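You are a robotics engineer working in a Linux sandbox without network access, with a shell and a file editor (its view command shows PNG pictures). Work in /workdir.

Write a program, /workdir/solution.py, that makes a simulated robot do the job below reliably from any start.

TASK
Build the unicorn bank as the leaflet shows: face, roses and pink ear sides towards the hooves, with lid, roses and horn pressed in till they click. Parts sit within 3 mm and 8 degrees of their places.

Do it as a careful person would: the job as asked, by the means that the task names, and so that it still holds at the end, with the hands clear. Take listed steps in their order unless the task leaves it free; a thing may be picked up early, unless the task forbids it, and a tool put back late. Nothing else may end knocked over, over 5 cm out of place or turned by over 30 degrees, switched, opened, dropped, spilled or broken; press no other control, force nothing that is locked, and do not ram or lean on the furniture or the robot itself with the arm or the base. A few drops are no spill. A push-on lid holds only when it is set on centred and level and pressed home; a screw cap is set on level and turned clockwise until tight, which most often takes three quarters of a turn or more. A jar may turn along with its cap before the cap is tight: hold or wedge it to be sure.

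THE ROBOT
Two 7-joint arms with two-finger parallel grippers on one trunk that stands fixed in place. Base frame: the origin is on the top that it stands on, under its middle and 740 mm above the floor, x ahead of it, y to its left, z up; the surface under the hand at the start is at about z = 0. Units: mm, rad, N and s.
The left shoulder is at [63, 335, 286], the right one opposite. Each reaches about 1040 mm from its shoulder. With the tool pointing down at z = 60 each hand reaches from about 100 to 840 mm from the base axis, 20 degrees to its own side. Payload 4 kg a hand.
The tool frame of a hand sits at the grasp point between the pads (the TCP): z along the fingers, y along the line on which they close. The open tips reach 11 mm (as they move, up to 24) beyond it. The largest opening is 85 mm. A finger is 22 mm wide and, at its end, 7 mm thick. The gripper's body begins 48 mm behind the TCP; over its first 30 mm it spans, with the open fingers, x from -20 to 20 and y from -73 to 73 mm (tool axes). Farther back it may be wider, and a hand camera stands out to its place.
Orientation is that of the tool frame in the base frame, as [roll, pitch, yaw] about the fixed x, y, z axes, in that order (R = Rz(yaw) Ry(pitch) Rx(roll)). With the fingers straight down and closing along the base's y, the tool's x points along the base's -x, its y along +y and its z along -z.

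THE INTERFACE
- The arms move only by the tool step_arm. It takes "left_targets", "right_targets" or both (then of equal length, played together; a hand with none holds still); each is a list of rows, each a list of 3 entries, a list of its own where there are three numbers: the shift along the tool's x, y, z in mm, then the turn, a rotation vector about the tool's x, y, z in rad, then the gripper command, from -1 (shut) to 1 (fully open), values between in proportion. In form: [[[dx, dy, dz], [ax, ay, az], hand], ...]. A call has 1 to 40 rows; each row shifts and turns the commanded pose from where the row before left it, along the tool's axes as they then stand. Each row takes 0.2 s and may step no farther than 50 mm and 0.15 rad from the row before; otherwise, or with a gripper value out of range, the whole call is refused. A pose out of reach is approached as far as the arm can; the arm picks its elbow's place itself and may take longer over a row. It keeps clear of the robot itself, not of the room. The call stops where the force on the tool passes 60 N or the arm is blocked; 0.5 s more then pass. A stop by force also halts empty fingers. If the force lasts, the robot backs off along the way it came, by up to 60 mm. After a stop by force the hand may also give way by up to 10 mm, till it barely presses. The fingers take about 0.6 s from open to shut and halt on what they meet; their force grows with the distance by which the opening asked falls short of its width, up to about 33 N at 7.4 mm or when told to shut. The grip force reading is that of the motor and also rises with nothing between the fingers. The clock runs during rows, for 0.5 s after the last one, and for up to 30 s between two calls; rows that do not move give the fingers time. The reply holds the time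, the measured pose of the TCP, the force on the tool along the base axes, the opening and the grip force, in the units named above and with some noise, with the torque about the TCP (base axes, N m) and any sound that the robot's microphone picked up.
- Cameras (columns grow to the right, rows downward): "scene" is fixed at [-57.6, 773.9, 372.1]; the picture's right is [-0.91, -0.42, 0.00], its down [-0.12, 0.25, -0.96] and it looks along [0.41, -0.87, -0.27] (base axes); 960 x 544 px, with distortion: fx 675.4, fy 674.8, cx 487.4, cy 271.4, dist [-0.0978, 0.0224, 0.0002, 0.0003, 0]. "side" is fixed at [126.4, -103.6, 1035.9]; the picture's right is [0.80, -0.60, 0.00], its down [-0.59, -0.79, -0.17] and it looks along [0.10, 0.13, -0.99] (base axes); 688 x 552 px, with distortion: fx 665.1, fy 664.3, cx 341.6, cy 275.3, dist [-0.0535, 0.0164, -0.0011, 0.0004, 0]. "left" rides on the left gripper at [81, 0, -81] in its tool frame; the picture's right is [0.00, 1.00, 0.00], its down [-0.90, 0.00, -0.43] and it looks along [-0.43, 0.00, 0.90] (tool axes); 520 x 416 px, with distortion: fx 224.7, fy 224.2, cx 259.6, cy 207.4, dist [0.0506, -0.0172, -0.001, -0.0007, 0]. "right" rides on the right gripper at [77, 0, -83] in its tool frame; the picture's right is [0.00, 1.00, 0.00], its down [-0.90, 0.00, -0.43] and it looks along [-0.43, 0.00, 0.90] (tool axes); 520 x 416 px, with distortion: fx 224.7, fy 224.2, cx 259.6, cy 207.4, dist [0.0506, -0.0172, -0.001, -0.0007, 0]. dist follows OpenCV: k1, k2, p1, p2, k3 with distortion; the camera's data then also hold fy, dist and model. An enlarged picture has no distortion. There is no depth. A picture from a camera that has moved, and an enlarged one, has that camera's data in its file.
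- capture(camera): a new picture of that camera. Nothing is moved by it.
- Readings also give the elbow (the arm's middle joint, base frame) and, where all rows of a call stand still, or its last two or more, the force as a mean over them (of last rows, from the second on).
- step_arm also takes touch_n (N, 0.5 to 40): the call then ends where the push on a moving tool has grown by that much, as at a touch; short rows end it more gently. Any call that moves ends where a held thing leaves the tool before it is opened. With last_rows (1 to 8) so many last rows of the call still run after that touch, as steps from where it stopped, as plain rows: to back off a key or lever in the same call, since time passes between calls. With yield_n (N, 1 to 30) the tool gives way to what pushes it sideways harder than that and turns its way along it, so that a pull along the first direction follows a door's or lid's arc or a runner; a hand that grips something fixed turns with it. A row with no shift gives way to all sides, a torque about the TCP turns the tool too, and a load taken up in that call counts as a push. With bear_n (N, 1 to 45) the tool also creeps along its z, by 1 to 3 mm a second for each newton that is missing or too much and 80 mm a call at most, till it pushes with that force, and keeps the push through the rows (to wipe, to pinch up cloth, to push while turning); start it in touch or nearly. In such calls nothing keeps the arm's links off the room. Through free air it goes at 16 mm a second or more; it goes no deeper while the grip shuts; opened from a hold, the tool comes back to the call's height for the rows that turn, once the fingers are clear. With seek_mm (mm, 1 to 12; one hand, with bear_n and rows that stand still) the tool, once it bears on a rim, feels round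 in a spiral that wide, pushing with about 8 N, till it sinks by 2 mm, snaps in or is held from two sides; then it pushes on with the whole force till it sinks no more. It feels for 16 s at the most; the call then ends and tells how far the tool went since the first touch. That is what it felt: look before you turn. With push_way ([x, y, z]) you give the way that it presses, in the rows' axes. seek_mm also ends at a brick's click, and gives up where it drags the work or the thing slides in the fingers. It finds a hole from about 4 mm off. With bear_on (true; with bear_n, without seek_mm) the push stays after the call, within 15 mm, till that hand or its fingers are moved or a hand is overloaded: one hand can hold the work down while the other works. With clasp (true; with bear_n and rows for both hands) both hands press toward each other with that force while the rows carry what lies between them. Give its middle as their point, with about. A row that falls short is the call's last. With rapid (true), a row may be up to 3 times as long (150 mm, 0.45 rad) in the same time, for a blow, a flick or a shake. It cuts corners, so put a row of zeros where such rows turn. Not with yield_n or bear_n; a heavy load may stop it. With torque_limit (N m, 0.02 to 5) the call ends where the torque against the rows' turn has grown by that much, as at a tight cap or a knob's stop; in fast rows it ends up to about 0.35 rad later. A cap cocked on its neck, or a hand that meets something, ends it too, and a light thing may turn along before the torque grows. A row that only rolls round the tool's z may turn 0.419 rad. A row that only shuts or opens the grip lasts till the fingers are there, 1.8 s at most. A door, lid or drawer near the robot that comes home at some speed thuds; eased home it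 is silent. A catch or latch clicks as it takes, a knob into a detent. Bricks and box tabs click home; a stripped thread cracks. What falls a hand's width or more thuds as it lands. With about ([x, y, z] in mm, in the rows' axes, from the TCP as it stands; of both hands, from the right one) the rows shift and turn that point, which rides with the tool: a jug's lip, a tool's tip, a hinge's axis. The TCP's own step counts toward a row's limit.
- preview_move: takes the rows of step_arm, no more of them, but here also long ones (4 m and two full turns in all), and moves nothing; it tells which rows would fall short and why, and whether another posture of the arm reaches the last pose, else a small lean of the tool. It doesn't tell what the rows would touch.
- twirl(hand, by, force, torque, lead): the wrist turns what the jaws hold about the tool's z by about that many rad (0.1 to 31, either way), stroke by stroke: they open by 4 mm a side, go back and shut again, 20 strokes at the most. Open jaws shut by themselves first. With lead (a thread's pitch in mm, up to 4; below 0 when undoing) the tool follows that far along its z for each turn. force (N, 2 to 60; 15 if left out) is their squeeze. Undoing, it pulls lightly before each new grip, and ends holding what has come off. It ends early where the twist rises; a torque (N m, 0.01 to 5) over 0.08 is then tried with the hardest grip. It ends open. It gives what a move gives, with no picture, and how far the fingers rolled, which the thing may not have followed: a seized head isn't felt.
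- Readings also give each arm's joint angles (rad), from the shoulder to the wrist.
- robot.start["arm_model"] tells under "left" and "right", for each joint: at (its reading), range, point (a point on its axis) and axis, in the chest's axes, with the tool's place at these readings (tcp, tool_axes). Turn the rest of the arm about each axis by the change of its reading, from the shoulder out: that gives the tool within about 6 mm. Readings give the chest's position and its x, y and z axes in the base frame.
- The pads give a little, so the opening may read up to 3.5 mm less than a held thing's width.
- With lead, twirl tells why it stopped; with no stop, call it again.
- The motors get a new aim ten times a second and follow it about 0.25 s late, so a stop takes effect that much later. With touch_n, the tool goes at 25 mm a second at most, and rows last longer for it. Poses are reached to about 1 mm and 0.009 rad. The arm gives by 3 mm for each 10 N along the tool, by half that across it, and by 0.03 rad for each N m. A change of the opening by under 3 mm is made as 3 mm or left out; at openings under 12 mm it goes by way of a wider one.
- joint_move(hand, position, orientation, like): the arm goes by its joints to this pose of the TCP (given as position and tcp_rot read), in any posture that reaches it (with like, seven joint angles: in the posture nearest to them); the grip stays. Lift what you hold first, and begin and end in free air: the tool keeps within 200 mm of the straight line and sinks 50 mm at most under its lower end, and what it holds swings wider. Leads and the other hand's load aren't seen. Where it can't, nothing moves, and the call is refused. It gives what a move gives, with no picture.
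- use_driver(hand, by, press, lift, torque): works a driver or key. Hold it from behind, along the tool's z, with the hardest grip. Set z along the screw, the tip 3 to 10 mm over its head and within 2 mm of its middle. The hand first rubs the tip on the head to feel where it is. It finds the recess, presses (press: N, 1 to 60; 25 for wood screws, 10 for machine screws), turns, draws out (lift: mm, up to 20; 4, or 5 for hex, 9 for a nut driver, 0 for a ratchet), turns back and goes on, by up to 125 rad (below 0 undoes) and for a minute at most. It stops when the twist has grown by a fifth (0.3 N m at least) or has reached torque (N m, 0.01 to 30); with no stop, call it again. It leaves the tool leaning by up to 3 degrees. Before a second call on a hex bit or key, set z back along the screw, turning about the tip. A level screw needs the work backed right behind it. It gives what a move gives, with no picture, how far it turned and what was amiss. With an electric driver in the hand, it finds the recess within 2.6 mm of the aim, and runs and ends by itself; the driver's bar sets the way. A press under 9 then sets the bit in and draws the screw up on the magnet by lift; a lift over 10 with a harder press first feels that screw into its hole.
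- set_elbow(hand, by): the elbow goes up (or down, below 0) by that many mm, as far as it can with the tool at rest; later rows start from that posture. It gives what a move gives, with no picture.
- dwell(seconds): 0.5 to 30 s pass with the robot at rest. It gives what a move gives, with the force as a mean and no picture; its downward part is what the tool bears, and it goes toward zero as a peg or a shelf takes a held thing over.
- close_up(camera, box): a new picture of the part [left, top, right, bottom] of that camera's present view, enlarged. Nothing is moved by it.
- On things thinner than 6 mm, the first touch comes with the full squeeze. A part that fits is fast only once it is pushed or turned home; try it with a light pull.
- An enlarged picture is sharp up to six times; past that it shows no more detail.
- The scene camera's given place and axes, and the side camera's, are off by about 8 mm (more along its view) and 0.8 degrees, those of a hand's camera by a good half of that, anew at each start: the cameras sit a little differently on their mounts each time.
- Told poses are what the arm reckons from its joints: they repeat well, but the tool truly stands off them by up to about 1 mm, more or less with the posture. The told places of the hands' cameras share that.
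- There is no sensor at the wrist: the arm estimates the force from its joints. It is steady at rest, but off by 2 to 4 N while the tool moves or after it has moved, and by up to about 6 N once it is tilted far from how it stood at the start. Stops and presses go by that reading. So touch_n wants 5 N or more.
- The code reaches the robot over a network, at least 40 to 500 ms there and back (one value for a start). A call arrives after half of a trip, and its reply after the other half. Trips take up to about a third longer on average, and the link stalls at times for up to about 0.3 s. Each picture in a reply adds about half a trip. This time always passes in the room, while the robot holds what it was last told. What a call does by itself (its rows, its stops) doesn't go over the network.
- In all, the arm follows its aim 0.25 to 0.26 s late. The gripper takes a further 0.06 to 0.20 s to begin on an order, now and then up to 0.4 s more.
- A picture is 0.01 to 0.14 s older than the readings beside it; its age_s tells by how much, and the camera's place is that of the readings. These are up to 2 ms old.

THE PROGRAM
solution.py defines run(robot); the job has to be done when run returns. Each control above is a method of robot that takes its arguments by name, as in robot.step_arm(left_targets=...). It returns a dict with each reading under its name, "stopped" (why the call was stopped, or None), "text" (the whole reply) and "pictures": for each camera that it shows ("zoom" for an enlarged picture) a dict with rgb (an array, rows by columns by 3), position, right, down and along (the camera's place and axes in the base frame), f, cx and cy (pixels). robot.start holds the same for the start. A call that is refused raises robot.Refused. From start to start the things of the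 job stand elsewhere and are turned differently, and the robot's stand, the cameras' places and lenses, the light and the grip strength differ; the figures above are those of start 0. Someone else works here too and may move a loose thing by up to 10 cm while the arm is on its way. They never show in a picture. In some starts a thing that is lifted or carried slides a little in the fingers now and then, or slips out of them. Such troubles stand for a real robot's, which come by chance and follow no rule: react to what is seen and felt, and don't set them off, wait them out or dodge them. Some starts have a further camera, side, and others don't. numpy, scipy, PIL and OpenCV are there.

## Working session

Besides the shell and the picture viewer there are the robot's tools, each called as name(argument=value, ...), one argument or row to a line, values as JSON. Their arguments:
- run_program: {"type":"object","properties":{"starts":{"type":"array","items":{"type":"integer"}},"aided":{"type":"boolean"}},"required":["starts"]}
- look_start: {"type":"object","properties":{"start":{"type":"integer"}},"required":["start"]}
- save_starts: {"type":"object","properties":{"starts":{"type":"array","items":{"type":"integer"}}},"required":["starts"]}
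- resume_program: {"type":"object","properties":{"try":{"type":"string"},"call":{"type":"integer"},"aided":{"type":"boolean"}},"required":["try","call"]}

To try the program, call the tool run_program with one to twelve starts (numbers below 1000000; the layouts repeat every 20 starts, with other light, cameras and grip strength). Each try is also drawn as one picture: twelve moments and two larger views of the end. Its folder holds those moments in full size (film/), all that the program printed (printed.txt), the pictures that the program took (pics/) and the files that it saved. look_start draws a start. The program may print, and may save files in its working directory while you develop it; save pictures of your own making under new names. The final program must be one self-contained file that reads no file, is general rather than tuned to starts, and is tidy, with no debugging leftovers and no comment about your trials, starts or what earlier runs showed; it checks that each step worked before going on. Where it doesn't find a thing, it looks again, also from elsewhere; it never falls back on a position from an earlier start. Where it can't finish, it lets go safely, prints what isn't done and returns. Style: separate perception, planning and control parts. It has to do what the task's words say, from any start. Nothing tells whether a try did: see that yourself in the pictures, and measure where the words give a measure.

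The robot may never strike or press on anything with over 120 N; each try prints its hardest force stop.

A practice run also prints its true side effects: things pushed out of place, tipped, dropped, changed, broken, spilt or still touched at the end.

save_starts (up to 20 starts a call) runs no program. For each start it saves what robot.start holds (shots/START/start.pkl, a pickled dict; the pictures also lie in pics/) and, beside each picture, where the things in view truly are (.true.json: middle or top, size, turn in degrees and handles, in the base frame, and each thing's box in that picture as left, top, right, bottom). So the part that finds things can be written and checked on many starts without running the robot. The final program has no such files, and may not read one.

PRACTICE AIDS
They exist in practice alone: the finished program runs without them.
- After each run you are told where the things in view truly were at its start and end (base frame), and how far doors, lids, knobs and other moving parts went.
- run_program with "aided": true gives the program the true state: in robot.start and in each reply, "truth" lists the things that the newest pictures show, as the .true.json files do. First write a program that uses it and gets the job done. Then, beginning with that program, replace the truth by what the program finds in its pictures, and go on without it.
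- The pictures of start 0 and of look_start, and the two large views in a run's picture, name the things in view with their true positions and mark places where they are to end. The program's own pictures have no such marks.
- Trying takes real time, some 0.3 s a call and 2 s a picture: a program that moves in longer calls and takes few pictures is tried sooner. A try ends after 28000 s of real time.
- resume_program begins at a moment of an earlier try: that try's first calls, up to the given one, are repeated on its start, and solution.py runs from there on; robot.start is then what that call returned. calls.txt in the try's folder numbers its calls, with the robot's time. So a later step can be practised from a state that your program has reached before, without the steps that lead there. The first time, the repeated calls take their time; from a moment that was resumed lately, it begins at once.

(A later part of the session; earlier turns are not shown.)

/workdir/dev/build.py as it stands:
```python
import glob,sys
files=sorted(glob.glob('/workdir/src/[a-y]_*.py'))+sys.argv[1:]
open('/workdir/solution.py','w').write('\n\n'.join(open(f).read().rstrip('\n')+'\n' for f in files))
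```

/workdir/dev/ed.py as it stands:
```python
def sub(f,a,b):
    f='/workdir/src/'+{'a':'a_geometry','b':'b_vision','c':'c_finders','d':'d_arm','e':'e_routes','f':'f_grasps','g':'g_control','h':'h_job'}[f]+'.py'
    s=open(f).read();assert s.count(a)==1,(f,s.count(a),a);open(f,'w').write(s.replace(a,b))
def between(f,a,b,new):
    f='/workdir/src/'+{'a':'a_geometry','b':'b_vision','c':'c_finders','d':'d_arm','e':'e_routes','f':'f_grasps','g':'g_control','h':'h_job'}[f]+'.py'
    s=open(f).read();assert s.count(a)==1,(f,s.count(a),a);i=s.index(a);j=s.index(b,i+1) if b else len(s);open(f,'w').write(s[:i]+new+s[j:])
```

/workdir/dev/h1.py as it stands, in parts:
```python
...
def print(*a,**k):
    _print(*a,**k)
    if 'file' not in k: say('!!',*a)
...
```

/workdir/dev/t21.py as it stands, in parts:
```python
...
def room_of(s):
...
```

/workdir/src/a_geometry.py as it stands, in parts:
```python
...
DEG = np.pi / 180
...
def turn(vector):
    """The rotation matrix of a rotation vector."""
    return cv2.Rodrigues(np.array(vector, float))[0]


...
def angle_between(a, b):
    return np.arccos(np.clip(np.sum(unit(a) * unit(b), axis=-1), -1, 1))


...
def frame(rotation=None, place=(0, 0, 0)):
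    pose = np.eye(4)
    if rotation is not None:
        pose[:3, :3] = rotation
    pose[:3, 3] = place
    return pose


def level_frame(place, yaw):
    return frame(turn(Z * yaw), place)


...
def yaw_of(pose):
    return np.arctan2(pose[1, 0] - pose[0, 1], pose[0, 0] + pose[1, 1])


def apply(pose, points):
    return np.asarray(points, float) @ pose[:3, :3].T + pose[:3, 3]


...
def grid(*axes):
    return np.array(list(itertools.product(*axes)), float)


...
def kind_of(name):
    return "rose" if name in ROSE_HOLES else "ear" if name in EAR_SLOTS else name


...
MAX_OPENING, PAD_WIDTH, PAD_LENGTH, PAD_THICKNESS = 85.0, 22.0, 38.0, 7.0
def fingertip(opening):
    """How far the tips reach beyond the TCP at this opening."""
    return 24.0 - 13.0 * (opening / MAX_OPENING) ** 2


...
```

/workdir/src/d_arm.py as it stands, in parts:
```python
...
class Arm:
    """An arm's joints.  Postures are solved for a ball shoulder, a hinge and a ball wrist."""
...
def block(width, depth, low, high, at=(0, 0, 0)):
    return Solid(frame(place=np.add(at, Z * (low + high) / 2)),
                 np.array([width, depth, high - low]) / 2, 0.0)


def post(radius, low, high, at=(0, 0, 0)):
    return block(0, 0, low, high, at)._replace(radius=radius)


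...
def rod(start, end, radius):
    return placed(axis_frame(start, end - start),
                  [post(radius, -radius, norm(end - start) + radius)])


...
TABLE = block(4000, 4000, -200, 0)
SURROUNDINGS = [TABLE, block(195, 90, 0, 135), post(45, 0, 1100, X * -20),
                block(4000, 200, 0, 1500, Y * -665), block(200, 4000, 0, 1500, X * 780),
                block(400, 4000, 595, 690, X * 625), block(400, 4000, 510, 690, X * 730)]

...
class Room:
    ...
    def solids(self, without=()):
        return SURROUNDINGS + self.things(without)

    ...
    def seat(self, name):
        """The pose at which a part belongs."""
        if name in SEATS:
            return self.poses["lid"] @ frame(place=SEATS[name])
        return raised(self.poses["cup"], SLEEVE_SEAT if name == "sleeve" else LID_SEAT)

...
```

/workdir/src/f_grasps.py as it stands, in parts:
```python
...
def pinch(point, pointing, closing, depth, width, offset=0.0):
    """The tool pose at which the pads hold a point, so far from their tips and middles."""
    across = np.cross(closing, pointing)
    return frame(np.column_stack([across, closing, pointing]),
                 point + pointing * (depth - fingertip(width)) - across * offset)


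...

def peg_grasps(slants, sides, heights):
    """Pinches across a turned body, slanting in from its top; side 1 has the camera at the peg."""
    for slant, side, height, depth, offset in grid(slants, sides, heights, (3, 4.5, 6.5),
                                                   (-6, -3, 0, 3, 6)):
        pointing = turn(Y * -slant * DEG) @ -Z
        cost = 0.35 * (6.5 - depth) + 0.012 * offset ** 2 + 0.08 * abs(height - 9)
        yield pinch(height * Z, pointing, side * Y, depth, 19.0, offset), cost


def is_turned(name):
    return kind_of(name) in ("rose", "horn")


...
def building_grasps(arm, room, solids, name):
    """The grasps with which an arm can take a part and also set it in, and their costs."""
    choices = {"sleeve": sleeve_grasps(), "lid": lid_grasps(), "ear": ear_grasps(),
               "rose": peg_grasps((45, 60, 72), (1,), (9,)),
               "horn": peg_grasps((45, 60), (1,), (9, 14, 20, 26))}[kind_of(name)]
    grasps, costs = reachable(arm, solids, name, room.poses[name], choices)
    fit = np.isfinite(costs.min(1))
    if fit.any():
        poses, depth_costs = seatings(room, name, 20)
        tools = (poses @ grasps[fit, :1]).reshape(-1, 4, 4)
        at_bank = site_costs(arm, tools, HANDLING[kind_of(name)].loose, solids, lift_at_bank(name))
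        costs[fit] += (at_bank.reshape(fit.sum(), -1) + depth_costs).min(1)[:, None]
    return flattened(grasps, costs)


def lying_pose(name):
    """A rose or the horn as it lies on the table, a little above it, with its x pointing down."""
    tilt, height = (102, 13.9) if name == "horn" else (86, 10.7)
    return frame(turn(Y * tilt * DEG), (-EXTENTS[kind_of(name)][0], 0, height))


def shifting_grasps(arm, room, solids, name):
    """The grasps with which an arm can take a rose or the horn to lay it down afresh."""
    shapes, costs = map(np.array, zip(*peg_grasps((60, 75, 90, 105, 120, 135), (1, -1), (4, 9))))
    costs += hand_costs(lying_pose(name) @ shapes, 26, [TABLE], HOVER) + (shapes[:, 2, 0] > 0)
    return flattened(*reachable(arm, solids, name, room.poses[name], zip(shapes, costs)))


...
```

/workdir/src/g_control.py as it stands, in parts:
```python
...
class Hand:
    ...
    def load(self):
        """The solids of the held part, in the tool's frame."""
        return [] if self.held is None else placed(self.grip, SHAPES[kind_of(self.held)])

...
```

```bash
cd /workdir && cat src/c_finders.py
```

```text
# ======================================================================================
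# Perception: the parts' outlines, and finding each part
# ======================================================================================

Blob = namedtuple("Blob", "pixel place area mask")


def blobs(view, mask, height, least, most):
    """The patches of a mask whose area, seen at that height, lies in a range (mm2)."""
    count, labels, stats, centres = cv2.connectedComponentsWithStats(mask.astype(np.uint8))
    found = []
    for index in range(1, count):
        place = view.at_height(centres[index], height)
        ray = view.rays(centres[index])
        area = stats[index, cv2.CC_STAT_AREA] / view.scale(place) ** 2 / norm(ray)
        if least <= area <= most:
            found.append(Blob(centres[index], place, area, labels == index))
    return found


def disc_kernel(diameter):
    size = max(3, int(diameter) | 1)
    return cv2.getStructuringElement(cv2.MORPH_ELLIPSE, (size, size))


def unblocked(view, mask, height):
    """The part of a mask through which the view reaches down to that height."""
    mask = mask.astype(np.uint8)
    mask[rows, columns] = view.sees(view.at_height(np.c_[columns, rows], height))
    return mask


def colour_mask(view, colour, gap, height):
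    """The pixels of a colour that may belong to a thing at that height; gaps (mm) are closed."""
    scale = view.scale(view.at_height(view.size / 2, height))
    return cv2.morphologyEx(unblocked(view, tint(view.rgb, colour) > 1, height), cv2.MORPH_CLOSE,
                            disc_kernel(min(gap * scale, 41)))


# ---- cup -----------------------------------------------------------------------------

HOOF_SOLIDS = [solid_of([(0, HOOF_RADIUS), (HOOF_HEIGHT, HOOF_RADIUS)]) + hoof for hoof in HOOVES]
FOOT_SOLID = solid_of([(0, CUP_FOOT), (FOOT_HEIGHT, CUP_FOOT)], 96)


def foot_outline(view, pose):
    foot = silhouette(view, pose, FOOT_SOLID, "light", 3)
    foot = only(foot, ~np.any([covered(view, pose, foot.points, hoof, 2) for hoof in HOOF_SOLIDS],
                              axis=0))
    return [foot] + [silhouette(view, pose, hoof, "pink", 2) for hoof in HOOF_SOLIDS]


def cup_outline(view, pose):
    rim = solid_of([(CUP_HEIGHT - 2, CUP_OUTER), (CUP_HEIGHT, CUP_OUTER)], 96)
    return foot_outline(view, pose) + [silhouette(view, pose, rim, "any", 3)]


def sleeved_outline(view, pose):
    """The cup with the sleeve on it: what shows of its foot, and the sleeve's rim."""
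    wall = SLEEVE_SOLID + SLEEVE_SEAT * Z
    rim = circle(SLEEVE_OUTER, SLEEVE_SEAT * Z, 120)
    return [only(part, ~covered(view, pose, part.points, wall, 2))
            for part in foot_outline(view, pose)] + [contour(view, pose, rim, "any", 3)]


def hoof_pairs(view):
    """Cup poses that would explain two pink patches as its hooves."""
    patches = blobs(view, colour_mask(view, "pink", 3, 0), HOOF_HEIGHT / 2, 200, 900)
    for a, b in itertools.permutations(patches, 2):
        if abs(norm(b.place - a.place) - norm(HOOVES[1] - HOOVES[0])) < 7:
            along = b.place - a.place
            pose = level_frame((a.place + b.place) * [0.5, 0.5, 0], np.arctan2(along[1], along[0]))
            yield pose @ frame(place=-HOOVES.mean(0))


def find_cup(view, model):
    loose = STANDING if view.camera.calibrated else STANDING + [0, 0, 5, 0.01, 0.01, 0]
    return best_fit(fit_outline(model, guess, [view], (6, 4, 2, 1, 1), loose)
                    for guess in hoof_pairs(view))


# ---- sleeve --------------------------------------------------------------------------

SLEEVE_SOLID = solid_of([(-SLEEVE_HEIGHT, SLEEVE_OUTER), (0, SLEEVE_OUTER)], 120)


def rim_outline(view, pose):
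    return [contour(view, pose, circle(SLEEVE_OUTER, count=120), "light", 3),
            contour(view, pose, circle(SLEEVE_INNER, count=120), "light", 3, inward=True)]


def sleeve_outline(view, pose):
    wall = silhouette(view, pose, SLEEVE_SOLID, "any", 4)
    return rim_outline(view, pose) + [only(wall, wall.points[:, 2] < -1)]


def find_sleeve(view, cup):
    """Look for the sleeve's bright rim as a ring in the plane where it stands."""
    height, step = SLEEVE_HEIGHT + 6, 1.5
    corners = view.at_height(grid((0, view.size[0]), (0, view.size[1])), height)[:, :2]
    low = np.maximum(corners.min(0), view.eye[:2] - 450)
    high = np.minimum(corners.max(0), view.eye[:2] + 450)
    xs, ys = np.meshgrid(*(np.arange(a, b, step) for a, b in zip(low, high)))
    plane = np.dstack([xs, ys, np.full_like(xs, height)])
    pixels = view.project(plane)
    white = view.sample(pixels, view.rgb.min(2))
    ridge = cv2.morphologyEx(white, cv2.MORPH_TOPHAT, disc_kernel(7 / step)) / (white + 20)
    ridge = np.minimum(ridge, 0.12) * view.holds(pixels)
    span = np.arange(-38, 39) * step
    radius = np.hypot(*np.meshgrid(span, span)) - (SLEEVE_OUTER + SLEEVE_INNER) / 2
    ring = np.exp(-(radius / 2.5) ** 2) - 0.3 * np.exp(-(radius / 8) ** 2)
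    votes = cv2.filter2D(ridge.astype(np.float32), -1, ring, borderType=cv2.BORDER_CONSTANT)
    if cup is not None:
        votes[norm(plane[..., :2] - cup[:2, 3]) < 60] = 0
    fits = []
    for _ in range(3):
        place = plane.reshape(-1, 3)[votes.argmax()]
        votes[norm(plane - place) < 15] = 0
        freedom = np.array([10, 10, 3, 0.05, 0.05, 1e-3])
        fits.append(fit_outline(rim_outline, frame(place=place), [view],
                                (6, 5, 4, 3, 2, 1, 1), freedom))
    return best_fit(fits)


def find_face(views, pose):
    """The sleeve's pose turned so that -y runs through the face, and the cheeks seen."""
    angles = np.arange(360) * DEG
    around = np.c_[np.sin(angles), -np.cos(angles), np.zeros(360)]
    wall = around * SLEEVE_OUTER - Z * (CHEEK_DEPTH + np.linspace(-2.5, 2.5, 5))[:, None, None]
    wall, outward = apply(pose, wall), around @ pose[:3, :3].T
    pink, weight = np.zeros(360), np.zeros(360)
    for view in views:
        facing = np.sum(unit(view.eye - wall[2]) * outward, 1)
        facing = facing * (facing > 0.1) * view.sees(wall[2])
        pink += facing * (tint(view.sample(view.project(wall)), "pink") > 0.8).mean(0)
        weight += facing
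    evidence = np.where(weight > 0, 2 * pink / np.maximum(weight, 1e-9) - 1, 0)
    cheek = np.exp(-(wrap(angles[:, None] - angles) / (7 * DEG)) ** 2)
    cheek = cheek @ evidence / cheek[0].sum()
    offset = int(round(CHEEK_ANGLE / DEG))
    pair = np.array([np.roll(cheek, offset), np.roll(cheek, -offset)])
    best = (pair.sum(0) + 2 * np.maximum(pair, 0).sum(0)).argmax()
    return pose @ level_frame((0, 0, 0), angles[best]), int((pair[:, best] > 0.2).sum())


# ---- lid -----------------------------------------------------------------------------

MANE_BOX = MANE_FOOT + MANE_SIZE * [(-0.5, -0.5, 0), (0.5, 0.5, 1)] + [[-1], [1]]


def part_box(name):
    """A box round a part that stands in the lid, in the lid's frame."""
    half, height = ((13, 3), 42) if name in EAR_SLOTS else \
        ((11, 11), 18 if name in ROSE_HOLES else 60)
    return SEATS[name] + [(-half[0], -half[1], -1), (*half, height)]


def lid_model(filled=()):
    """The outline of the lid when the named parts already stand in it."""
    loops = [circle(HOLE_RADIUS, SEATS[name], 24) for name in (*ROSE_HOLES, *HORN_HOLE)]
    loops += [rectangle(SEATS[name], *SLOT_SIZE) for name in EAR_SLOTS]
    loops.append(rectangle(COIN_SLOT, *COIN_SLOT_SIZE))
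    boxes = [MANE_BOX] + [part_box(name) for name in filled]

    def outline(view, pose):
        parts = [contour(view, pose, loop, "dark") for loop in loops]
        parts.append(contour(view, pose, circle(LID_RADIUS, count=96), "light", 3))
        return [only(part, ~hidden(view.eye, apply(pose, part.points), pose, boxes))
                for part in parts]
    return outline


def find_lid(view, plane):
    """Look for the pattern of the lid's holes, on about the x-y plane of the given pose."""
    white = view.rgb.min(2)
    scale = view.scale(view.on_plane(view.size / 2, plane[:3, 3], plane[:3, 2]))
    face = cv2.morphologyEx(view.grey, cv2.MORPH_CLOSE, disc_kernel(9 * scale))
    plain = cv2.morphologyEx(white, cv2.MORPH_CLOSE, disc_kernel(9 * scale)) > 0.75 * face
    count, _, stats, centres = cv2.connectedComponentsWithStats(
        ((view.grey < 0.68 * face) & plain).astype(np.uint8))
    areas = stats[1:, cv2.CC_STAT_AREA] / scale ** 2
    pixels = centres[1:][(areas > 7) & (areas < 90)][:150]
    if len(pixels) < 5:
        return best_fit([])
    spots = apply(inverse(plane), view.on_plane(pixels, plane[:3, 3], plane[:3, 2])) @ [1, 1j, 0]
    seats = np.array(list(SEATS.values()))
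    pattern, guesses = seats @ [1, 1j, 0], []
    for i, j in itertools.combinations(range(len(pattern)), 2):
        ratio = (spots[None] - spots[:, None]) / (pattern[j] - pattern[i])
        a, b = np.nonzero(np.abs(np.abs(ratio) - 1) < 0.14)
        expected = spots[a, None] + ratio[a, b, None] * (pattern - pattern[i])
        gaps = np.abs(expected[..., None] - spots)
        costs = np.minimum(gaps.min(2), 3.5).sum(1)
        guesses += [(costs[k], ratio[a[k], b[k]], expected[k], gaps[k]) for k in costs.argsort()[:2]]
    fits, tried = [], []
    for _, ratio, expected, gaps in sorted(guesses, key=lambda guess: guess[0]):
        matched = gaps.min(1) < 3.5
        if matched.sum() < 5 or any(np.abs(expected - old).max() < 8 for old in tried):
            continue
        tried.append(expected)
        origin = expected[0] - ratio * pattern[0]
        guess = plane @ level_frame((origin.real, origin.imag, 0), np.angle(ratio))
        seen = pixels[gaps.argmin(1)[matched]]
        change = least_squares(lambda x: np.r_[
            (view.project(apply(nudged(guess, x), seats[matched])) - seen).ravel(), x[3:5] * 4],
            np.zeros(6), x_scale=FREE).x
        fits.append(fit_outline(lid_model(), nudged(guess, change), [view], (2, 1.5, 1, 0.6)))
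        if len(fits) == 4 or fits[-1].support > 0.7:
            break
    return best_fit(fits)


def calibrate(camera, sightings):
    """Correct a camera's mount so that (told camera pose, lid in the camera) pairs agree.

    Returns the lid's pose, or None where they can't be made to agree.
    """
    scatter = np.array([0.2, 0.2, 0.25, 0.0015, 0.0015, 0.0006])
    first = sightings[0][0] @ sightings[0][1]

    def misfit(x):
        correction, lid = nudged(np.eye(4), x[:6]), nudged(first, x[6:])
        errors = [difference(lid, told @ correction @ seen) / scatter for told, seen in sightings]
        return np.concatenate(errors + [x[:6] / [4, 4, 5, 0.008, 0.008, 0.008]])

    solution = least_squares(misfit, np.zeros(12), x_scale=np.r_[FREE, FREE]).x
    if np.abs(misfit(solution)).max() > 5:
        return None
    camera.correction, camera.calibrated = nudged(np.eye(4), solution[:6]), True
    return nudged(first, solution[6:])


# ---- roses and horn ------------------------------------------------------------------

def peg_outlines(view, pose, colour, body, rims, cover):
    """The outline of a coloured, turned body on a wooden peg; cover hides a part of it."""
    eye, peg_solid = apply(inverse(pose), view.eye), solid_of(PEG, 24)
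    peg = silhouette(view, pose, peg_solid, "wood", 0.7)
    peg = only(peg, peg.points[:, 2] < -0.7)
    outer = silhouette(view, pose, body, colour, 0.7)
    if eye[2] < 0:
        outer = only(outer, ~covered(view, pose, outer.points, peg_solid, 0.7))
    else:
        peg = only(peg, ~covered(view, pose, peg.points, body, 0.7))
    if cover is not None:
        outer = only(outer, ~covered(view, pose, outer.points, cover, 1.0))
        peg = peg if eye[2] < 0 else only(peg, ~covered(view, pose, peg.points, cover, 1.0))
    outlines, rise = [outer, peg], unit(eye)[2]
    for (height, radius), (least, most) in rims:
        if least < rise < most:
            rim = contour(view, pose, circle(radius, Z * height, 48), "any", 1.2)
            outlines.append(only(rim, rim.points[:, :2] @ unit(eye[:2]) > 0.35 * radius))
    return outlines


DISC_SOLID, PETAL_SOLID, HORN_SOLID = (solid_of(profile, 48)
                                       for profile in (ROSE_DISC, ROSE_PETALS, HORN_BODY))


def peg_model(name):
    if name == "horn":
        return lambda view, pose: peg_outlines(view, pose, "yellow", HORN_SOLID,
                                               [(HORN_BODY[0], (-0.95, -0.1))], None)
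    rims = [(ROSE_DISC[0], (-0.95, -0.1)), (ROSE_DISC[1], (-0.3, 0.45))]
    return lambda view, pose: peg_outlines(view, pose, name, DISC_SOLID, rims, PETAL_SOLID)


def overlap(view, pose, solids, mask):
    """How well a mask agrees with the picture of some convex solids (1 at best)."""
    drawn = np.zeros(mask.shape, np.uint8)
    for solid in solids:
        hull = cv2.convexHull(view.project(apply(pose, solid)).astype(np.float32))
        cv2.fillConvexPoly(drawn, np.rint(hull).astype(np.int32), 1)
    return (mask & (drawn > 0)).sum() / max((mask | (drawn > 0)).sum(), 1)


def long_axis(view, blob):
    """The blob's length, and its direction from its broad end to its narrow one."""
    points = view.at_height(np.argwhere(blob.mask)[:, ::-1], blob.place[2])
    points -= points.mean(0)
    way = np.linalg.eigh(points.T @ points)[1][:, -1]
    along = points @ way
    return np.ptp(along), way * np.sign(np.mean(along ** 3))


def peg_colour(name):
    return ("yellow", 3) if name in ("yellow", "horn") else (name, 1.5)


def peg_blobs(view, name, floor):
    """The patches that have the colour and size of that rose or of the horn, on some floor."""
    mask = colour_mask(view, *peg_colour(name), floor + 4)
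    found = blobs(view, mask, floor + 14, *((350, 1600) if name == "horn" else (150, 620)))
    return [blob for blob in found if (long_axis(view, blob)[0] > 38) == (name == "horn")]


def fit_peg_part(view, name, blob):
    """The pose of the rose or horn that best explains a patch of its colour."""
    if name == "horn":
        way = long_axis(view, blob)[1]
        axes = [turn(Z * yaw) @ way + Z * rise for yaw in (-0.1, 0, 0.1) for rise in (-0.2, 0.15)]
        solids, middle = [HORN_SOLID], 21.0
    else:
        axes = [heading(yaw * DEG) + Z * rise for rise, step in ((0.05, 15), (1, 30))
                for yaw in range(0, 360, step)] + [Z, -Z]
        solids, middle = [DISC_SOLID, PETAL_SOLID], 7.5
    model, freedom = peg_model(name), np.array([4, 4, 4, 0.1, 0.1, 0.1])
    fits = [Fit(axis_frame(blob.place - middle * unit(axis), axis), 0) for axis in axes]
    for reaches, kept in (((2.5, 1.8, 1.2), 6), ((2, 1.2, 0.8, 0.6), 1)):
        fits = [fit_outline(model, fit.pose, [view], reaches, freedom) for fit in fits]
        fits.sort(key=lambda fit: -fit.support * overlap(view, fit.pose, solids, blob.mask) ** 2)
        fits = fits[:kept]
    return fits[0]


def colour_share(view, name, pose):
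    """How much of a rose or the horn at that pose shows in its colour."""
    points = apply(pose, solid_of([(3, 6), (8, 6), (13, 4)] if name != "horn" else
                                  [(16, 6), (26, 4), (36, 2), (46, 1)], 12))
    colours = view.sample(view.project(points)[None])[0][view.sees(points)]
    return np.sum(tint(colours, peg_colour(name)[0]) > 0.8) / max(len(colours), 12)


# ---- ears ----------------------------------------------------------------------------

EAR_SOLID = np.vstack([mirrored(EAR_OUTLINE, side * EAR_THICKNESS / 2) for side in (-1, 1)])
TAB_SOLID = grid(np.array([-0.5, 0.5]) * EAR_TAB[0], np.array([-0.5, 0.5]) * EAR_THICKNESS,
                 (-EAR_TAB[1], 0))


def ear_model(lowest):
    """The outline of an ear that is hidden below that height of its own."""
    def outline(view, pose):
        parts = [silhouette(view, pose, EAR_SOLID, "any"), silhouette(view, pose, TAB_SOLID, "any")]
        parts = [only(part, ~covered(view, pose, part.points, other, 0.7))
                 for part, other in zip(parts, (TAB_SOLID, EAR_SOLID))]
        if unit(apply(inverse(pose), view.eye))[1] < -0.15:
            parts.append(contour(view, pose, mirrored(EAR_PINK, -EAR_THICKNESS / 2), "pink"))
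        return [only(part, part.points[:, 2] > lowest) for part in parts]
    return outline


def find_standing_ear(view, guess):
    """Look for an ear near a guess at which its pink side shows."""
    middle = apply(guess, (0, -EAR_THICKNESS / 2, 16.5))
    mask = colour_mask(view, "pink", 1, middle[2])
    rays = [view.rays(blob.pixel) for blob in blobs(view, mask, middle[2], 60, 600)]
    normal = guess[:3, 1]
    shifts = [view.eye + ray * ((middle - view.eye) @ normal) / (ray @ normal) - middle
              for ray in rays]
    return best_fit(fit_outline(ear_model(1), shifted(guess, shift), [view], (2.5, 1.5, 1, 0.6))
                    for shift in shifts + [np.zeros(3)] if norm(shift) < 12)


# ---- parts in the fingers, and in their places -----------------------------------------

def model_of(name, held=False):
    if name in EAR_SLOTS:
        return ear_model(-EAR_TAB[1] - 1 if held else 1)
    return sleeve_outline if name == "sleeve" else lid_model() if name == "lid" else peg_model(name)


def fit_held(view, name, guess, tool, share):
    """Fit a part that the fingers press to a share of its width, and that may have slid."""
    model = squeezed(model_of(name, True), tool, share)
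    if name in EAR_SLOTS:               # seen edge-on, it only shows how far it hangs down
        freedom = np.array([0.005, 1, 5, 1e-4, 1e-4, 1e-4])
        return best_fit(fit_outline(model, shifted(guess, -drop * guess[:3, 2]), [view],
                                    (1.5, 1, 0.6), freedom, guess[:3, :3]) for drop in range(0, 9, 2))
    reaches = (3, 2, 1.5, 1, 0.6, 0.6)
    fit = fit_outline(model, guess, [view], reaches)
    if fit.support < 0.75:
        pads = tool @ frame(place=15 * Z)
        slides = grid((-4, 0, 4), (0,), (-4, 0, 4), (0,), (-0.2, 0, 0.2), (0,))
        fit = best_fit([fit] + [
            fit_outline(model, pads @ nudged(np.eye(4), slide) @ inverse(pads) @ guess, [view], reaches)
            for slide in slides])
    if name == "sleeve":
        faced, cheeks = find_face([view], fit.pose)
        if cheeks == 2 or cheeks == 1 and abs(yaw_of(inverse(fit.pose) @ faced)) < 20 * DEG:
            return fit._replace(pose=faced)
    return fit


def seen_in_seat(view, name, seat):
    """The pose at which a part shows in its seat, or None if it doesn't sit there."""
    if kind_of(name) in ("rose", "horn"):
        return seat if colour_share(view, name, seat) > 0.7 else None
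    if name == "sleeve":
        fit = fit_outline(rim_outline, seat, [view], (3, 2, 1, 0.6), LEVEL)
    else:
        fit = find_lid(view, seat) if name == "lid" else find_standing_ear(view, seat)
    error = difference(seat, fit.pose)
    sits = fit.support > 0.4 and norm(error[:3]) < 2.8 and norm(error[3:]) < 7 * DEG
    return fit.pose if sits else None


# ---- boards and leaflet --------------------------------------------------------------

MAP_STEP = 3.0
MAP = np.dstack([*np.meshgrid(np.arange(-150, 850, MAP_STEP), np.arange(-600, 750, MAP_STEP),
                              indexing="ij"), np.zeros((334, 450))])


def map_of(view, height):
    """A view's colours on a map of the table at that height, and where it has any."""
    points = MAP + Z * height
    return view.sample(view.project(points)), view.sees(points)


def best_box(evidence, size, yaws):
    """The level pose of the box that holds the most evidence on the map, and its mean."""
    best = (-np.inf, None)
    for yaw in yaws:
        warp = cv2.getRotationMatrix2D(np.array(evidence.shape[::-1]) / 2, -yaw / DEG, 1)
        turned = cv2.warpAffine(evidence.astype(np.float32), warp, evidence.shape[::-1])
        means = cv2.blur(turned, tuple(int(side / MAP_STEP) | 1 for side in size[::-1]),
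                         borderType=cv2.BORDER_CONSTANT)
        _, mean, _, spot = cv2.minMaxLoc(means)
        column, row = cv2.invertAffineTransform(warp) @ [*spot, 1]
        if mean > best[0]:
            best = mean, level_frame(MAP[0, 0] + MAP_STEP * np.array([row, column, 0]), yaw)
    return best[::-1]


def board_outline(view, pose):
    solid = np.vstack([rectangle(Z * height, BOARD_SIZE, BOARD_SIZE) for height in (0, BOARD_TOP)])
    return [silhouette(view, pose, solid, "wood", 5)]


def hole_contrast(views, board):
    """How dark the places are where this board would have its rack holes."""
    contrasts = []
    for view in views:
        near = apply(board, RACK_HOLES[:, None] + grid(range(-8, 9, 2), range(-8, 9, 2), (0,)))
        grey = view.sample(view.project(near), view.grey)
        seen = view.sees(near).all(1) & (np.median(tint(view.sample(view.project(near)), "wood"),
                                                   axis=1) > 1)
        contrasts.append(seen * (1 - grey.min(1) / np.median(grey, axis=1)))
    return np.median(np.max(contrasts, axis=0))


def find_boards(views):
    """The poses of the plain board and of the one with the racks, by name."""
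    wood, bare = np.zeros((2, *MAP.shape[:2]), bool)
    for view in views:
        colours, seen = map_of(view, BOARD_TOP)
        wood |= seen & (tint(colours, "wood") > 1.2)
        bare |= seen & (np.ptp(colours, axis=2) < 0.2 * colours.max(2))
    evidence, boards = np.where(wood, 1.0, -0.4 * bare), []
    for _ in range(2):
        guess, mean = best_box(evidence, (BOARD_SIZE, BOARD_SIZE), np.arange(-45, 45, 3) * DEG)
        if mean > 0.25:
            boards.append(fit_outline(board_outline, guess, views, (12, 8, 5, 3), STANDING).pose)
            evidence[np.abs(apply(inverse(guess), MAP)).max(2) < BOARD_SIZE / 2 + 10] = -1
    turned = [(board @ level_frame((0, 0, 0), quarter * np.pi / 2), index)
              for index, board in enumerate(boards) for quarter in range(4)]
    contrasts = [hole_contrast(views, board) for board, _ in turned]
    if max(contrasts, default=0) < 0.2:
        return {}
    rack, index = turned[np.argmax(contrasts)]
    return {"rack": rack, **{"board": board for board in boards[:index] + boards[index + 1:]}}


def find_leaflet(views):
    """The pose of the leaflet's lower edge: a long step from the table to white, or None."""
    edge = np.zeros(MAP.shape[:2], bool)
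    for view in views:
        colours, seen = map_of(view, 0)
        near, far = np.roll(colours, 2, 0), np.roll(colours, -1, 0)
        edge |= (np.roll(seen, 2, 0) & np.roll(seen, -1, 0) & (far.min(2) > 1.15 * near.max(2))
                 & (near.min(2) > 30) & (MAP[..., 0] < 660))
    pose, mean = best_box(edge, (6, LEAFLET_WIDTH), np.arange(-30, 30.5) * DEG)
    return pose @ level_frame((0, 0, 0), -np.pi / 2) if mean > 0.4 else None
```

```bash
cd /workdir && cat dev/ed.py && python3 - <<'EOF'
import sys;sys.path.insert(0,'dev')
from ed import *
sub('d','''SURROUNDINGS = [TABLE, block(195, 90, 0, 135), post(45, 0, 1100, X * -20),
                block(4000''','''SURROUNDINGS = [TABLE, block(195, 90, 0, 135),
                *rod(np.array([32, -7, 0]), np.array([-180, 0, 900]), 30),
                block(4000''')
between('f','def peg_grasps','def is_turned','''def peg_grasps(kind, slants, sides=(1,)):
    """Pinches across a turned body, slanting in from its top; side 1 has the camera at the peg.

    The best ones have the body's axis deep between the pads, and low down on the body.
    """
    levels = np.arange(0.0, 32 if kind == "horn" else 15)
    for slant, side, height, reach in grid(slants, sides, levels[1:-1:2], np.arange(-4, 7, 1.5)):
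        pointing = turn(Y * -slant * DEG) @ -Z
        grasp = pinch(height * Z + reach * X, pointing, side * Y, 0, 19.0)
        axis = apply(inverse(grasp), levels[:, None] * Z)
        inside = np.minimum(PAD_WIDTH / 2 - np.abs(axis[:, 0]), fingertip(19.0) - axis[:, 2])
        firm = levels[inside > 2.5]
        if len(firm) >= 4:
            yield grasp, 0.1 * max(0, firm[0] - 3) + 0.3 * max(0, 6.5 - inside.max())


''')
sub('f','''"rose": peg_grasps((45, 60, 72), (1,), (9,)),
               "horn": peg_grasps((45, 60), (1,), (9, 14, 20, 26))}[kind_of(name)]''','''"rose": peg_grasps("rose", (45, 60, 72)),
               "horn": peg_grasps("horn", (40, 50, 60, 70))}[kind_of(name)]''')
sub('f','''    shapes, costs = map(np.array, zip(*peg_grasps((60, 75, 90, 105, 120, 135), (1, -1), (4, 9))))
''','''    shapes, costs = map(np.array, zip(*peg_grasps(kind_of(name), range(60, 136, 15), (1, -1))))
''')
EOF
cat > dev/t22.py <<'EOF'
from t21 import *
d=pickle.load(open('/workdir/shots/17/start.pkl','rb'));chest=frame(np.transpose(d['chest axes']),d['chest position'])
arms={h:Arm(d['arm_model'][h],chest) for h in('left','right')}
for s in range(20):
  room=room_of(s);P=room.poses
  for k in('blue','pink','yellow','horn'): P.pop(k,None)
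  for n in('sleeve','lid','blue','pink','yellow','left ear','right ear'): P[n]=room.seat(n);room.built.append(n)
  P.pop('rack',None);P.pop('board',None)
  out=[]
  for h,y in(('left',330),('right',-280)):
    P['horn']=level_frame((300,y,-1),-1.6*np.sign(-y))@lying_pose('horn')
    t=time.time();G,c=building_grasps(arms[h],room,room.solids(['horn']),'horn')
    if len(G):
        i=c.argmin();out.append(f"{h} {len(G)} {time.time()-t:.1f}s {(G[i,:3,3]+23.3*G[i,:3,2]).round(1)} sl {np.degrees(angle_between(G[i,:3,2],-Z)):.0f} c {c[i]:.1f}")
    else: out.append(h+' none')
  print(s,P['cup'][:2,3].round(),round(np.degrees(yaw_of(P['cup']))),' | '.join(out))
EOF
python3 dev/t22.py
```

```text
def sub(f,a,b):
    f='/workdir/src/'+{'a':'a_geometry','b':'b_vision','c':'c_finders','d':'d_arm','e':'e_routes','f':'f_grasps','g':'g_control','h':'h_job'}[f]+'.py'
    s=open(f).read();assert s.count(a)==1,(f,s.count(a),a);open(f,'w').write(s.replace(a,b))
def between(f,a,b,new):
    f='/workdir/src/'+{'a':'a_geometry','b':'b_vision','c':'c_finders','d':'d_arm','e':'e_routes','f':'f_grasps','g':'g_control','h':'h_job'}[f]+'.py'
    s=open(f).read();assert s.count(a)==1,(f,s.count(a),a);i=s.index(a);j=s.index(b,i+1) if b else len(s);open(f,'w').write(s[:i]+new+s[j:])
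0 [330.   4.] -65 left 41 14.5s [-2.5  0.  21. ] sl 40 c 6.6 | right 9 4.4s [ 0.5  0.  21. ] sl 60 c 10.5
1 [328. -22.] -87 left 41 13.3s [-2.5  0.  21. ] sl 40 c 6.7 | right 8 4.7s [ 0.5  0.  17. ] sl 60 c 8.6
2 [283. 100.] -90 left 17 16.8s [-2.5  0.  21. ] sl 40 c 7.6 | right 13 4.4s [ 0.5  0.  21. ] sl 60 c 8.2
3 [342. 162.] -103 left 1 19.4s [-2.5  0.  21. ] sl 40 c 9.8 | right 13 4.1s [ 0.5  0.  21. ] sl 60 c 8.0
4 [298.   8.] -81 left 34 12.3s [-2.5  0.  21. ] sl 40 c 6.7 | right 3 3.2s [ 0.5  0.  23. ] sl 60 c 11.4
5 [271. -56.] -83 left 41 11.5s [-2.5  0.  21. ] sl 40 c 6.7 | right none
6 [256.  20.] -93 left 2 13.5s [-2.5  0.  21. ] sl 40 c 10.1 | right 8 2.9s [ 0.5  0.  17. ] sl 60 c 8.7
7 [333. -50.] -90 left 41 11.4s [-2.5  0.  21. ] sl 40 c 6.7 | right 8 4.2s [ 0.5  0.  17. ] sl 60 c 8.6
8 [318. 155.] -112 left 1 17.1s [-2.5  0.  21. ] sl 40 c 9.8 | right 13 4.0s [ 0.5  0.  21. ] sl 60 c 8.1
9 [364.  21.] -91 left 38 11.4s [-2.5  0.  21. ] sl 40 c 6.8 | right 13 2.7s [ 0.5  0.  21. ] sl 60 c 8.1
10 [267. 128.] -84 left 17 15.1s [-2.5  0.  21. ] sl 40 c 7.7 | right 13 2.8s [ 0.5  0.  21. ] sl 60 c 8.2
11 [350.  30.] -90 left 38 14.0s [-2.5  0.  21. ] sl 40 c 6.9 | right 13 4.0s [ 0.5  0.  21. ] sl 60 c 8.1
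12 [298. -28.] -91 left 33 12.2s [-2.5  0.  21. ] sl 40 c 6.7 | right 6 4.3s [ 0.5  0.  17. ] sl 60 c 9.0
13 [311. 107.] -70 left 38 17.0s [-2.5  0.  21. ] sl 40 c 6.9 | right 13 4.1s [ 0.5  0.  17. ] sl 60 c 8.6
14 [370. -35.] -91 left 41 13.8s [-2.5  0.  21. ] sl 40 c 6.7 | right 13 4.0s [ 0.5  0.  21. ] sl 60 c 8.3
15 [327. 151.] -83 left 37 17.4s [ 0.5  0.  17. ] sl 60 c 7.7 | right 13 3.3s [ 0.5  0.  21. ] sl 60 c 8.0
16 [306.  -6.] -75 left 41 13.2s [-2.5  0.  21. ] sl 40 c 6.7 | right 5 3.6s [ 0.5  0.  21. ] sl 60 c 10.6
17 [339.  85.] -88 left 38 14.5s [-2.5  0.  21. ] sl 40 c 7.2 | right 13 3.5s [ 0.5  0.  21. ] sl 60 c 8.1
18 [313.  36.] -75 left 41 13.4s [-2.5  0.  21. ] sl 40 c 6.7 | right 8 2.4s [ 0.5  0.  17. ] sl 60 c 8.7
19 [338. 157.] -100 left 13 14.9s [ 0.5  0.  17. ] sl 60 c 9.0 | right 13 3.2s [ 0.5  0.  21. ] sl 60 c 8.0
```

```bash
cd /workdir && python3 dev/build.py dev/h1.py && python3 -c "import solution"
```

```text
(no output)
```

run_program(
  starts=[9],
)

```text
start 9: the program ran to its end; ended at 441 s after 238 calls; force stops 0; side effects: none; picture: runs/027_start9/film.png
truly, at the start (base frame, mm): bank cup middle [356.0, 21.0, 45.0], turned -91.0 degrees; face sleeve middle [444.0, 366.0, 48.0], turned -46.0 degrees; foam ear middle [338.0, -111.0, 35.0], turned -85.0 degrees; foam ear middle [343.0, -166.0, 35.0], turned -85.0 degrees; maned bank lid middle [372.0, 200.0, 28.0], turned -56.0 degrees; peg rose middle [460.0, -136.0, 10.0], turned -85.0 degrees; peg rose middle [187.0, -151.0, 10.0], turned 16.0 degrees; peg rose middle [197.0, -271.0, 10.0], turned -6.0 degrees; peg horn middle [155.0, -78.0, 8.0], turned -153.0 degrees; leaflet middle [614.0, 21.0, 133.0], turned -93.0 degrees; bank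 second parts board middle [303.0, -169.0, 11.0], turned -85.0 degrees; bank first parts board middle [322.0, 277.0, 5.0], turned -117.0 degrees
truly, at the end (base frame, mm): bank cup middle [357.0, 20.0, 45.0], turned -91.0 degrees; face sleeve middle [365.0, 20.0, 47.0], turned -91.0 degrees; foam ear middle [342.0, -110.0, 35.0], turned -86.0 degrees; foam ear middle [343.0, -165.0, 35.0], turned -86.0 degrees; maned bank lid middle [365.0, 20.0, 100.0], turned -92.0 degrees; peg rose middle [460.0, -136.0, 10.0], turned -85.0 degrees; peg rose middle [342.0, -298.0, 14.0], turned -40.0 degrees; peg rose middle [197.0, -271.0, 10.0], turned -6.0 degrees; peg horn middle [155.0, -78.0, 8.0], turned -153.0 degrees; bank second parts board middle [305.0, -168.0, 11.0], turned -86.0 degrees; leaflet middle [614.0, 21.0, 133.0], turned -93.0 degrees
ose: no clear way for the right hand
blue rose: no clear way for the right hand
blue rose: no clear way for the right hand
yellow rose: no clear way for the right hand
yellow rose: no clear way for the right hand
yellow rose: no clear way for the right hand
yellow rose: no clear way for the right hand
yellow rose: no clear way for the right hand
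yellow rose: no clear way for the right hand
yellow rose: no clear way for the right hand
left ear: no clear way for the right hand
left ear: no clear way for the right hand
left ear: no clear way for the right hand
left ear: no clear way for the right hand
left ear: no clear way for the right hand
left ear: no clear way for the right hand
left ear: no clear way for the right hand
right ear: no clear way for the right hand
right ear: no clear way for the right hand
right ear: no clear way for the right hand
right ear: no clear way for the right hand
right ear: no clear way for the right hand
right ear: no clear way for the right hand
right ear: no clear way for the right hand
horn: no clear way for the right hand
horn: no clear way for the right hand
horn: no clear way for the right hand
horn: no clear way for the right hand
horn: no clear way for the right hand
horn: no clear way for the right hand
horn: no clear way for the right hand
ast):
  File "solution.py", line 2383, in run
    try: _run(robot)
         ~~~~^^^^^^^
  File "solution.py", line 2296, in run
    builder.finish()
    ~~~~~~~~~~~~~~^^
  File "solution.py", line 2285, in finish
    self.scout.park(hand)
    ~~~~~~~~~~~~~~~^^^^^^
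  File "solution.py", line 1823, in park
    hand.travel(self.room, upright_tools(PARKING[hand.side], range(0, 360, 30)))
    ~~~~~~~~~~~^^^^^^^^^^^^^^^^^^^^^^^^^^^^^^^^^^^^^^^^^^^^^^^^^^^^^^^^^^^^^^^^^
  File "solution.py", line 2334, in g
    try: r=f(self,*a,**k)
           ~^^^^^^^^^^^^^
  File "solution.py", line 1764, in travel
    self.follow(route, raised(tool, lift))
    ~~~~~~~~~~~^^^^^^^^^^^^^^^^^^^^^^^^^^^
  File "solution.py", line 1724, in follow
    self.swing_to(route[-1], goal)
    ~~~~~~~~~~~~~^^^^^^^^^^^^^^^^^
  File "solution.py", line 1715, in swing_to
    return self.swing_to(posture, pose)
           ~~~~~~~~~~~~~^^^^^^^^^^^^^^^
  File "solution.py", line 1718, in swing_to
    raise Trouble(f"the {self.side} arm stopped on its way: {reply['stopped']}")
<run_path>.Trouble: the right arm stopped on its way: stopped (right hand): the held thing left the tool; the commanded pose is now the measured one
```

```bash
cd /workdir && cut -c1-220 runs/027_start9/trace.txt | awk '!/no clear way/ && !/refused/' | head -150; grep -c refused runs/027_start9/trace.txt
```

```text
   0 survey [1s]
  13 read 6 blue [ 462 -142   11]; board [327 280   0]; cup [368  23   0] -92; leaflet [529  27   0]; left ear [ 346 -115   21]; lid [376 203  22] -56; pink [ 197 -162   11]; rack [ 311 -173    0] -85; right ear [ 351 -1
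  13 advance left sleeve [40s]
  16  fit lid [369.2 202.4  19.7] yaw -55.9 tilt 0.5  1.0
  18  fit lid [367.8 199.5  21.3] yaw -55.8 tilt 0.1  1.0
  20  fit lid [373.5 195.2  19.5] yaw -55.9 tilt 0.4  1.0
  22  fit lid [375.7 200.2  21.3] yaw -55.9 tilt 0.2  0.99
  24  fit lid [375.6 198.7  19.8] yaw -55.9 tilt 0.6  1.0
  24  fit lid [371.8 199.1  21.8] yaw -55.8 tilt 0.1  1
  26  fit sleeve [447.3 369.1  89.2] yaw 0.0 tilt 6.4  1.0
  28  fit sleeve [447.6 368.6  89.9] yaw -46.4 tilt 6.3  1.0
  28   building_grasps 106 2.4 0.3s
  28 pick left sleeve [115s]
  30  grasp [-40.7  -23.5  -12.03] point [ 0. -0. -1.] cam [ 0.5  -0.87 -0.  ] tilt 6
  31  confirm [-0.86  0.15 -0.01]
  40  leave left open 3.2 36.0 tips 78.5 [ 0.9 -0.3  1.3]
  42 set_in left sleeve [149s]
  43  held sleeve [ 0.32 -0.57  4.23] [0.1 1.5 0.5] share 1 0.82
  47  fit cup [365.3  18.9   0. ] yaw -91.4 tilt 0.0  0.71
  48  held sleeve [-0.72 -0.15  0.93] [-0.4 -0.1 -0.5] share 1 0.74
  52  lower True depth 67.0 off [ 0.2  -0.02 -0.81] open 3.2 [ 1.2 -0.7  2.1]
  54  leave left open 22.1 0.0 tips 100.0 [ 1.2 -0.7  2.3]
  57 check left sleeve [206s]
  60  fit cup [365.6  18.   -0. ] yaw -91.6 tilt 0.0  0.79
  60  seated sleeve (array([ 0.39,  0.02, -0.34]), array([-0.04,  0.02, -0.35]))
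  60 advance left lid [211s]
  62  fit lid [371.9 199.1  21.7] yaw -55.8 tilt 0.1  1.0
  62   building_grasps 13 2.4 0.0s
  62 pick left lid [215s]
  64  grasp [ 0.   21.5   4.38] point [ 0.  0. -1.] cam [-0. -1. -0.] tilt 0
  65  confirm [ 0.4  -0.04  0.02]
  74  leave left open 4.8 26.8 tips 25.2 [ 2.2 -0.5  2.2]
  76 set_in left lid [243s]
  77  held lid [ 0.09 -1.4   0.3 ] [ 1.3 -1.2  0.6] share 0.6 0.85
  82  fit cup [365.6  17.9  -0. ] yaw -92.3 tilt 0.0  0.7
  83  held lid [-0.54 -0.05  0.77] [-0.6 -0.1 -0.2] share 0.6 0.88
  89  lower True depth 6.0 off [ 0.02 -0.15  1.03] open 8.0 [ 0.3 -1.2  0.6]
  91  leave left open 22.4 0.1 tips 103.4 [ 0.2 -1.2  0.7]
  93 check left lid [298s]
  96  seated lid (array([0.09, 0.5 , 0.14]), array([-0.04,  0.08,  0.38]))
  96 press left lid [304s]
 106    # step_arm ['heard: snap', 'stopped in row 15 (left hand): TOUCH; th']
 107  leave left open 0.0 30.7 tips 94.3 [0.8 0.8 1.4]
 114  fit lid [362.2  13.2  91.9] yaw -91.1 tilt 0.8  0.95
 116  fit lid [362.3  25.7  90.9] yaw -91.2 tilt 0.4  0.95
 118  fit lid [358.   22.3  90.8] yaw -91.1 tilt 0.8  1.0
 121  fit lid [369.9  18.8  91.4] yaw -91.2 tilt 0.5  0.89
 124  fit lid [363.7  15.8  90. ] yaw -91.1 tilt 0.3  0.97
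 124  fit lid [363.6  20.3  95.9] yaw -91.7 tilt 0.3  1
 124 survey [414s]
 136 read 6 blue [ 453 -140   11]; board [323 275   0]; cup [366  18   0] -91; leaflet [523  27   0]; left ear [ 338 -112   21]; pink [ 188 -157   11]; rack [ 302 -170    0] -85; right ear [ 342 -167   21]; yellow [ 197 
 136 advance right pink [450s]
 139  fit pink [ 184.1 -149.4    8.8] yaw 4.6 tilt 86.6 [ 0.28 -0.96  0.06] 0.93
 141  fit pink [ 184.2 -149.6   10.1] yaw 9.5 tilt 85.2 [ 0.27 -0.96  0.08] 0.86
 141   building_grasps 0 0 0.4s
 141   shifting_grasps 7 6.1 2.1s
 141 pick right pink [502s]
 143  grasp [ 0.53 -1.58  6.91] point [ 0.31 -0.92  0.26] cam [-0.08  0.25  0.97] tilt 23
 144  confirm [0.42 0.49 0.  ]
 149  leave right open 19.2 23.4 tips 10.2 [ 0.3 -0.1  2.5]
 151 lay_down right pink [544s]
 152  held pink [  9.69  -0.16 -10.58] [8.6 2.9 1.3] share 0.87 0.7
 152 advance right pink [547s]
 152 set_in right pink [547s]
 153  held pink [ 0.31 -0.01 -0.18] [7.5 1.3 1.4] share 0.87 0.64
 153 advance right pink [554s]
 153 set_in right pink [554s]
 154  held pink [ 2.84  0.26 -3.03] [-8.8  0.7 -0.2] share 0.87 0.64
 154 advance right pink [559s]
 154 set_in right pink [559s]
 155  held pink [-3.33 -0.27  3.28] [14.  -2.2  1.1] share 0.87 0.7
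 155 advance right pink [564s]
 155 set_in right pink [564s]
 156  held pink [ 0.65 -0.03 -0.44] [10.9  1.1  2.2] share 0.87 0.69
 156 advance right pink [568s]
 156 set_in right pink [568s]
 157  held pink [ 0.17  0.03 -0.47] [10.2 -1.5  2. ] share 0.87 0.65
 157 advance right pink [573s]
 157 set_in right pink [573s]
 158  held pink [ 0.32  0.03 -0.26] [ 5.5 -0.1  1.7] share 0.87 0.74
 158 advance right blue [577s]
 158 set_in right blue [577s]
 159  held pink [-0.71 -0.08  0.72] [ 6.6 -0.4  0.9] share 0.87 0.7
 159 advance right blue [581s]
 159 set_in right blue [581s]
 160  held pink [ 4.09  0.47 -3.96] [-18.6   2.7  -0.8] share 0.87 0.63
 160 advance right blue [586s]
 160 set_in right blue [586s]
 161  held pink [ 4.89 -0.33 -5.24] [-0.2  1.  -3. ] share 0.87 0.71
 161 advance right blue [590s]
 161 set_in right blue [590s]
 162  held pink [ 0.98 -0.   -1.12] [27.6 -0.3  5.4] share 0.87 0.69
 162 advance right blue [594s]
 162 set_in right blue [594s]
 163  held pink [-10.26  -0.11  10.63] [ 1.8 -3.9 -0.3] share 0.87 0.74
 163 advance right blue [598s]
 163 set_in right blue [598s]
 164  held pink [ 0.81 -0.01 -0.87] [4.7 0.2 0.7] share 0.87 0.68
 164 advance right blue [602s]
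 164 set_in right blue [602s]
 165  held pink [-0.11 -0.01  0.19] [ 1.8 -0.   0.3] share 0.87 0.7
 165 advance right yellow [606s]
 165 set_in right yellow [606s]
 166  held pink [-0.36  0.04  0.33] [ 7.6 -0.1  2.1] share 0.87 0.68
 166 advance right yellow [611s]
 166 set_in right yellow [611s]
 167  held pink [ 0.05  0.   -0.07] [ 3.7 -0.2  0.7] share 0.87 0.7
 167 advance right yellow [615s]
 167 set_in right yellow [615s]
 168  held pink [ 4.11  0.37 -4.03] [-15.7   2.4  -1. ] share 0.87 0.67
 168 advance right yellow [619s]
 168 set_in right yellow [619s]
 169  held pink [ 4.51 -0.37 -4.78] [ 2.8  0.8 -1.1] share 0.87 0.7
 169 advance right yellow [624s]
 169 set_in right yellow [624s]
 170  held pink [-9.12 -0.03  9.37] [-4.5 -3.2 -1.2] share 0.87 0.78
 170 advance right yellow [628s]
 170 set_in right yellow [628s]
 171  held pink [ 0.44  0.02 -0.49] [ 2.4 -0.4  0.3] share 0.87 0.67
 171 advance right yellow [632s]
 171 set_in right yellow [632s]
 172  held pink [ 4.9   0.35 -4.91] [-36.8   2.5  -5.3] share 0.87 0.69
 172 advance right left ear [635s]
 172 set_in right left ear [635s]
 173  held pink [ 1.91 -0.09 -2.16] [-35.8  -0.9  -7.3] share 0.87 0.72
 173 advance right left ear [639s]
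 173 set_in right left ear [639s]
 174  held pink [-3.3   0.14  3.56] [-31.8  -1.6  -4.4] share 0.87 0.67
 174 advance right left ear [644s]
 174 set_in right left ear [644s]
 175  held pink [-3.72 -0.41  3.75] [ 0.8 -1.6 -2.2] share 0.87 0.67
 175 advance right left ear [648s]
 175 set_in right left ear [648s]
 176  held pink [ 3.84  0.38 -3.76] [-23.5   2.4  -2.5] share 0.87 0.67
 176 advance right left ear [652s]
 176 set_in right left ear [652s]
 177  held pink [-3.65 -0.41  3.58] [-4.9 -2.4 -3.4] share 0.87 0.72
 177 advance right left ear [657s]
 177 set_in right left ear [657s]
 178  held pink [ 8.94  0.05 -9.13] [-8.4  3.9 -1.4] share 0.87 0.73
 178 advance right left ear [661s]
 178 set_in right left ear [661s]
 179  held pink [-8.87 -0.02  9.02] [-9.6 -3.9 -1.5] share 0.87 0.73
 179 advance right right ear [666s]
 179 set_in right right ear [666s]
 180  held pink [ 0.2   0.06 -0.22] [-2.2  0.  -0.2] share 0.87 0.68
 180 advance right right ear [671s]
 180 set_in right right ear [671s]
 181  held pink [ 1.23  0.12 -1.25] [-7.5  0.2 -0.7] share 0.87 0.7
 181 advance right right ear [677s]
1
```

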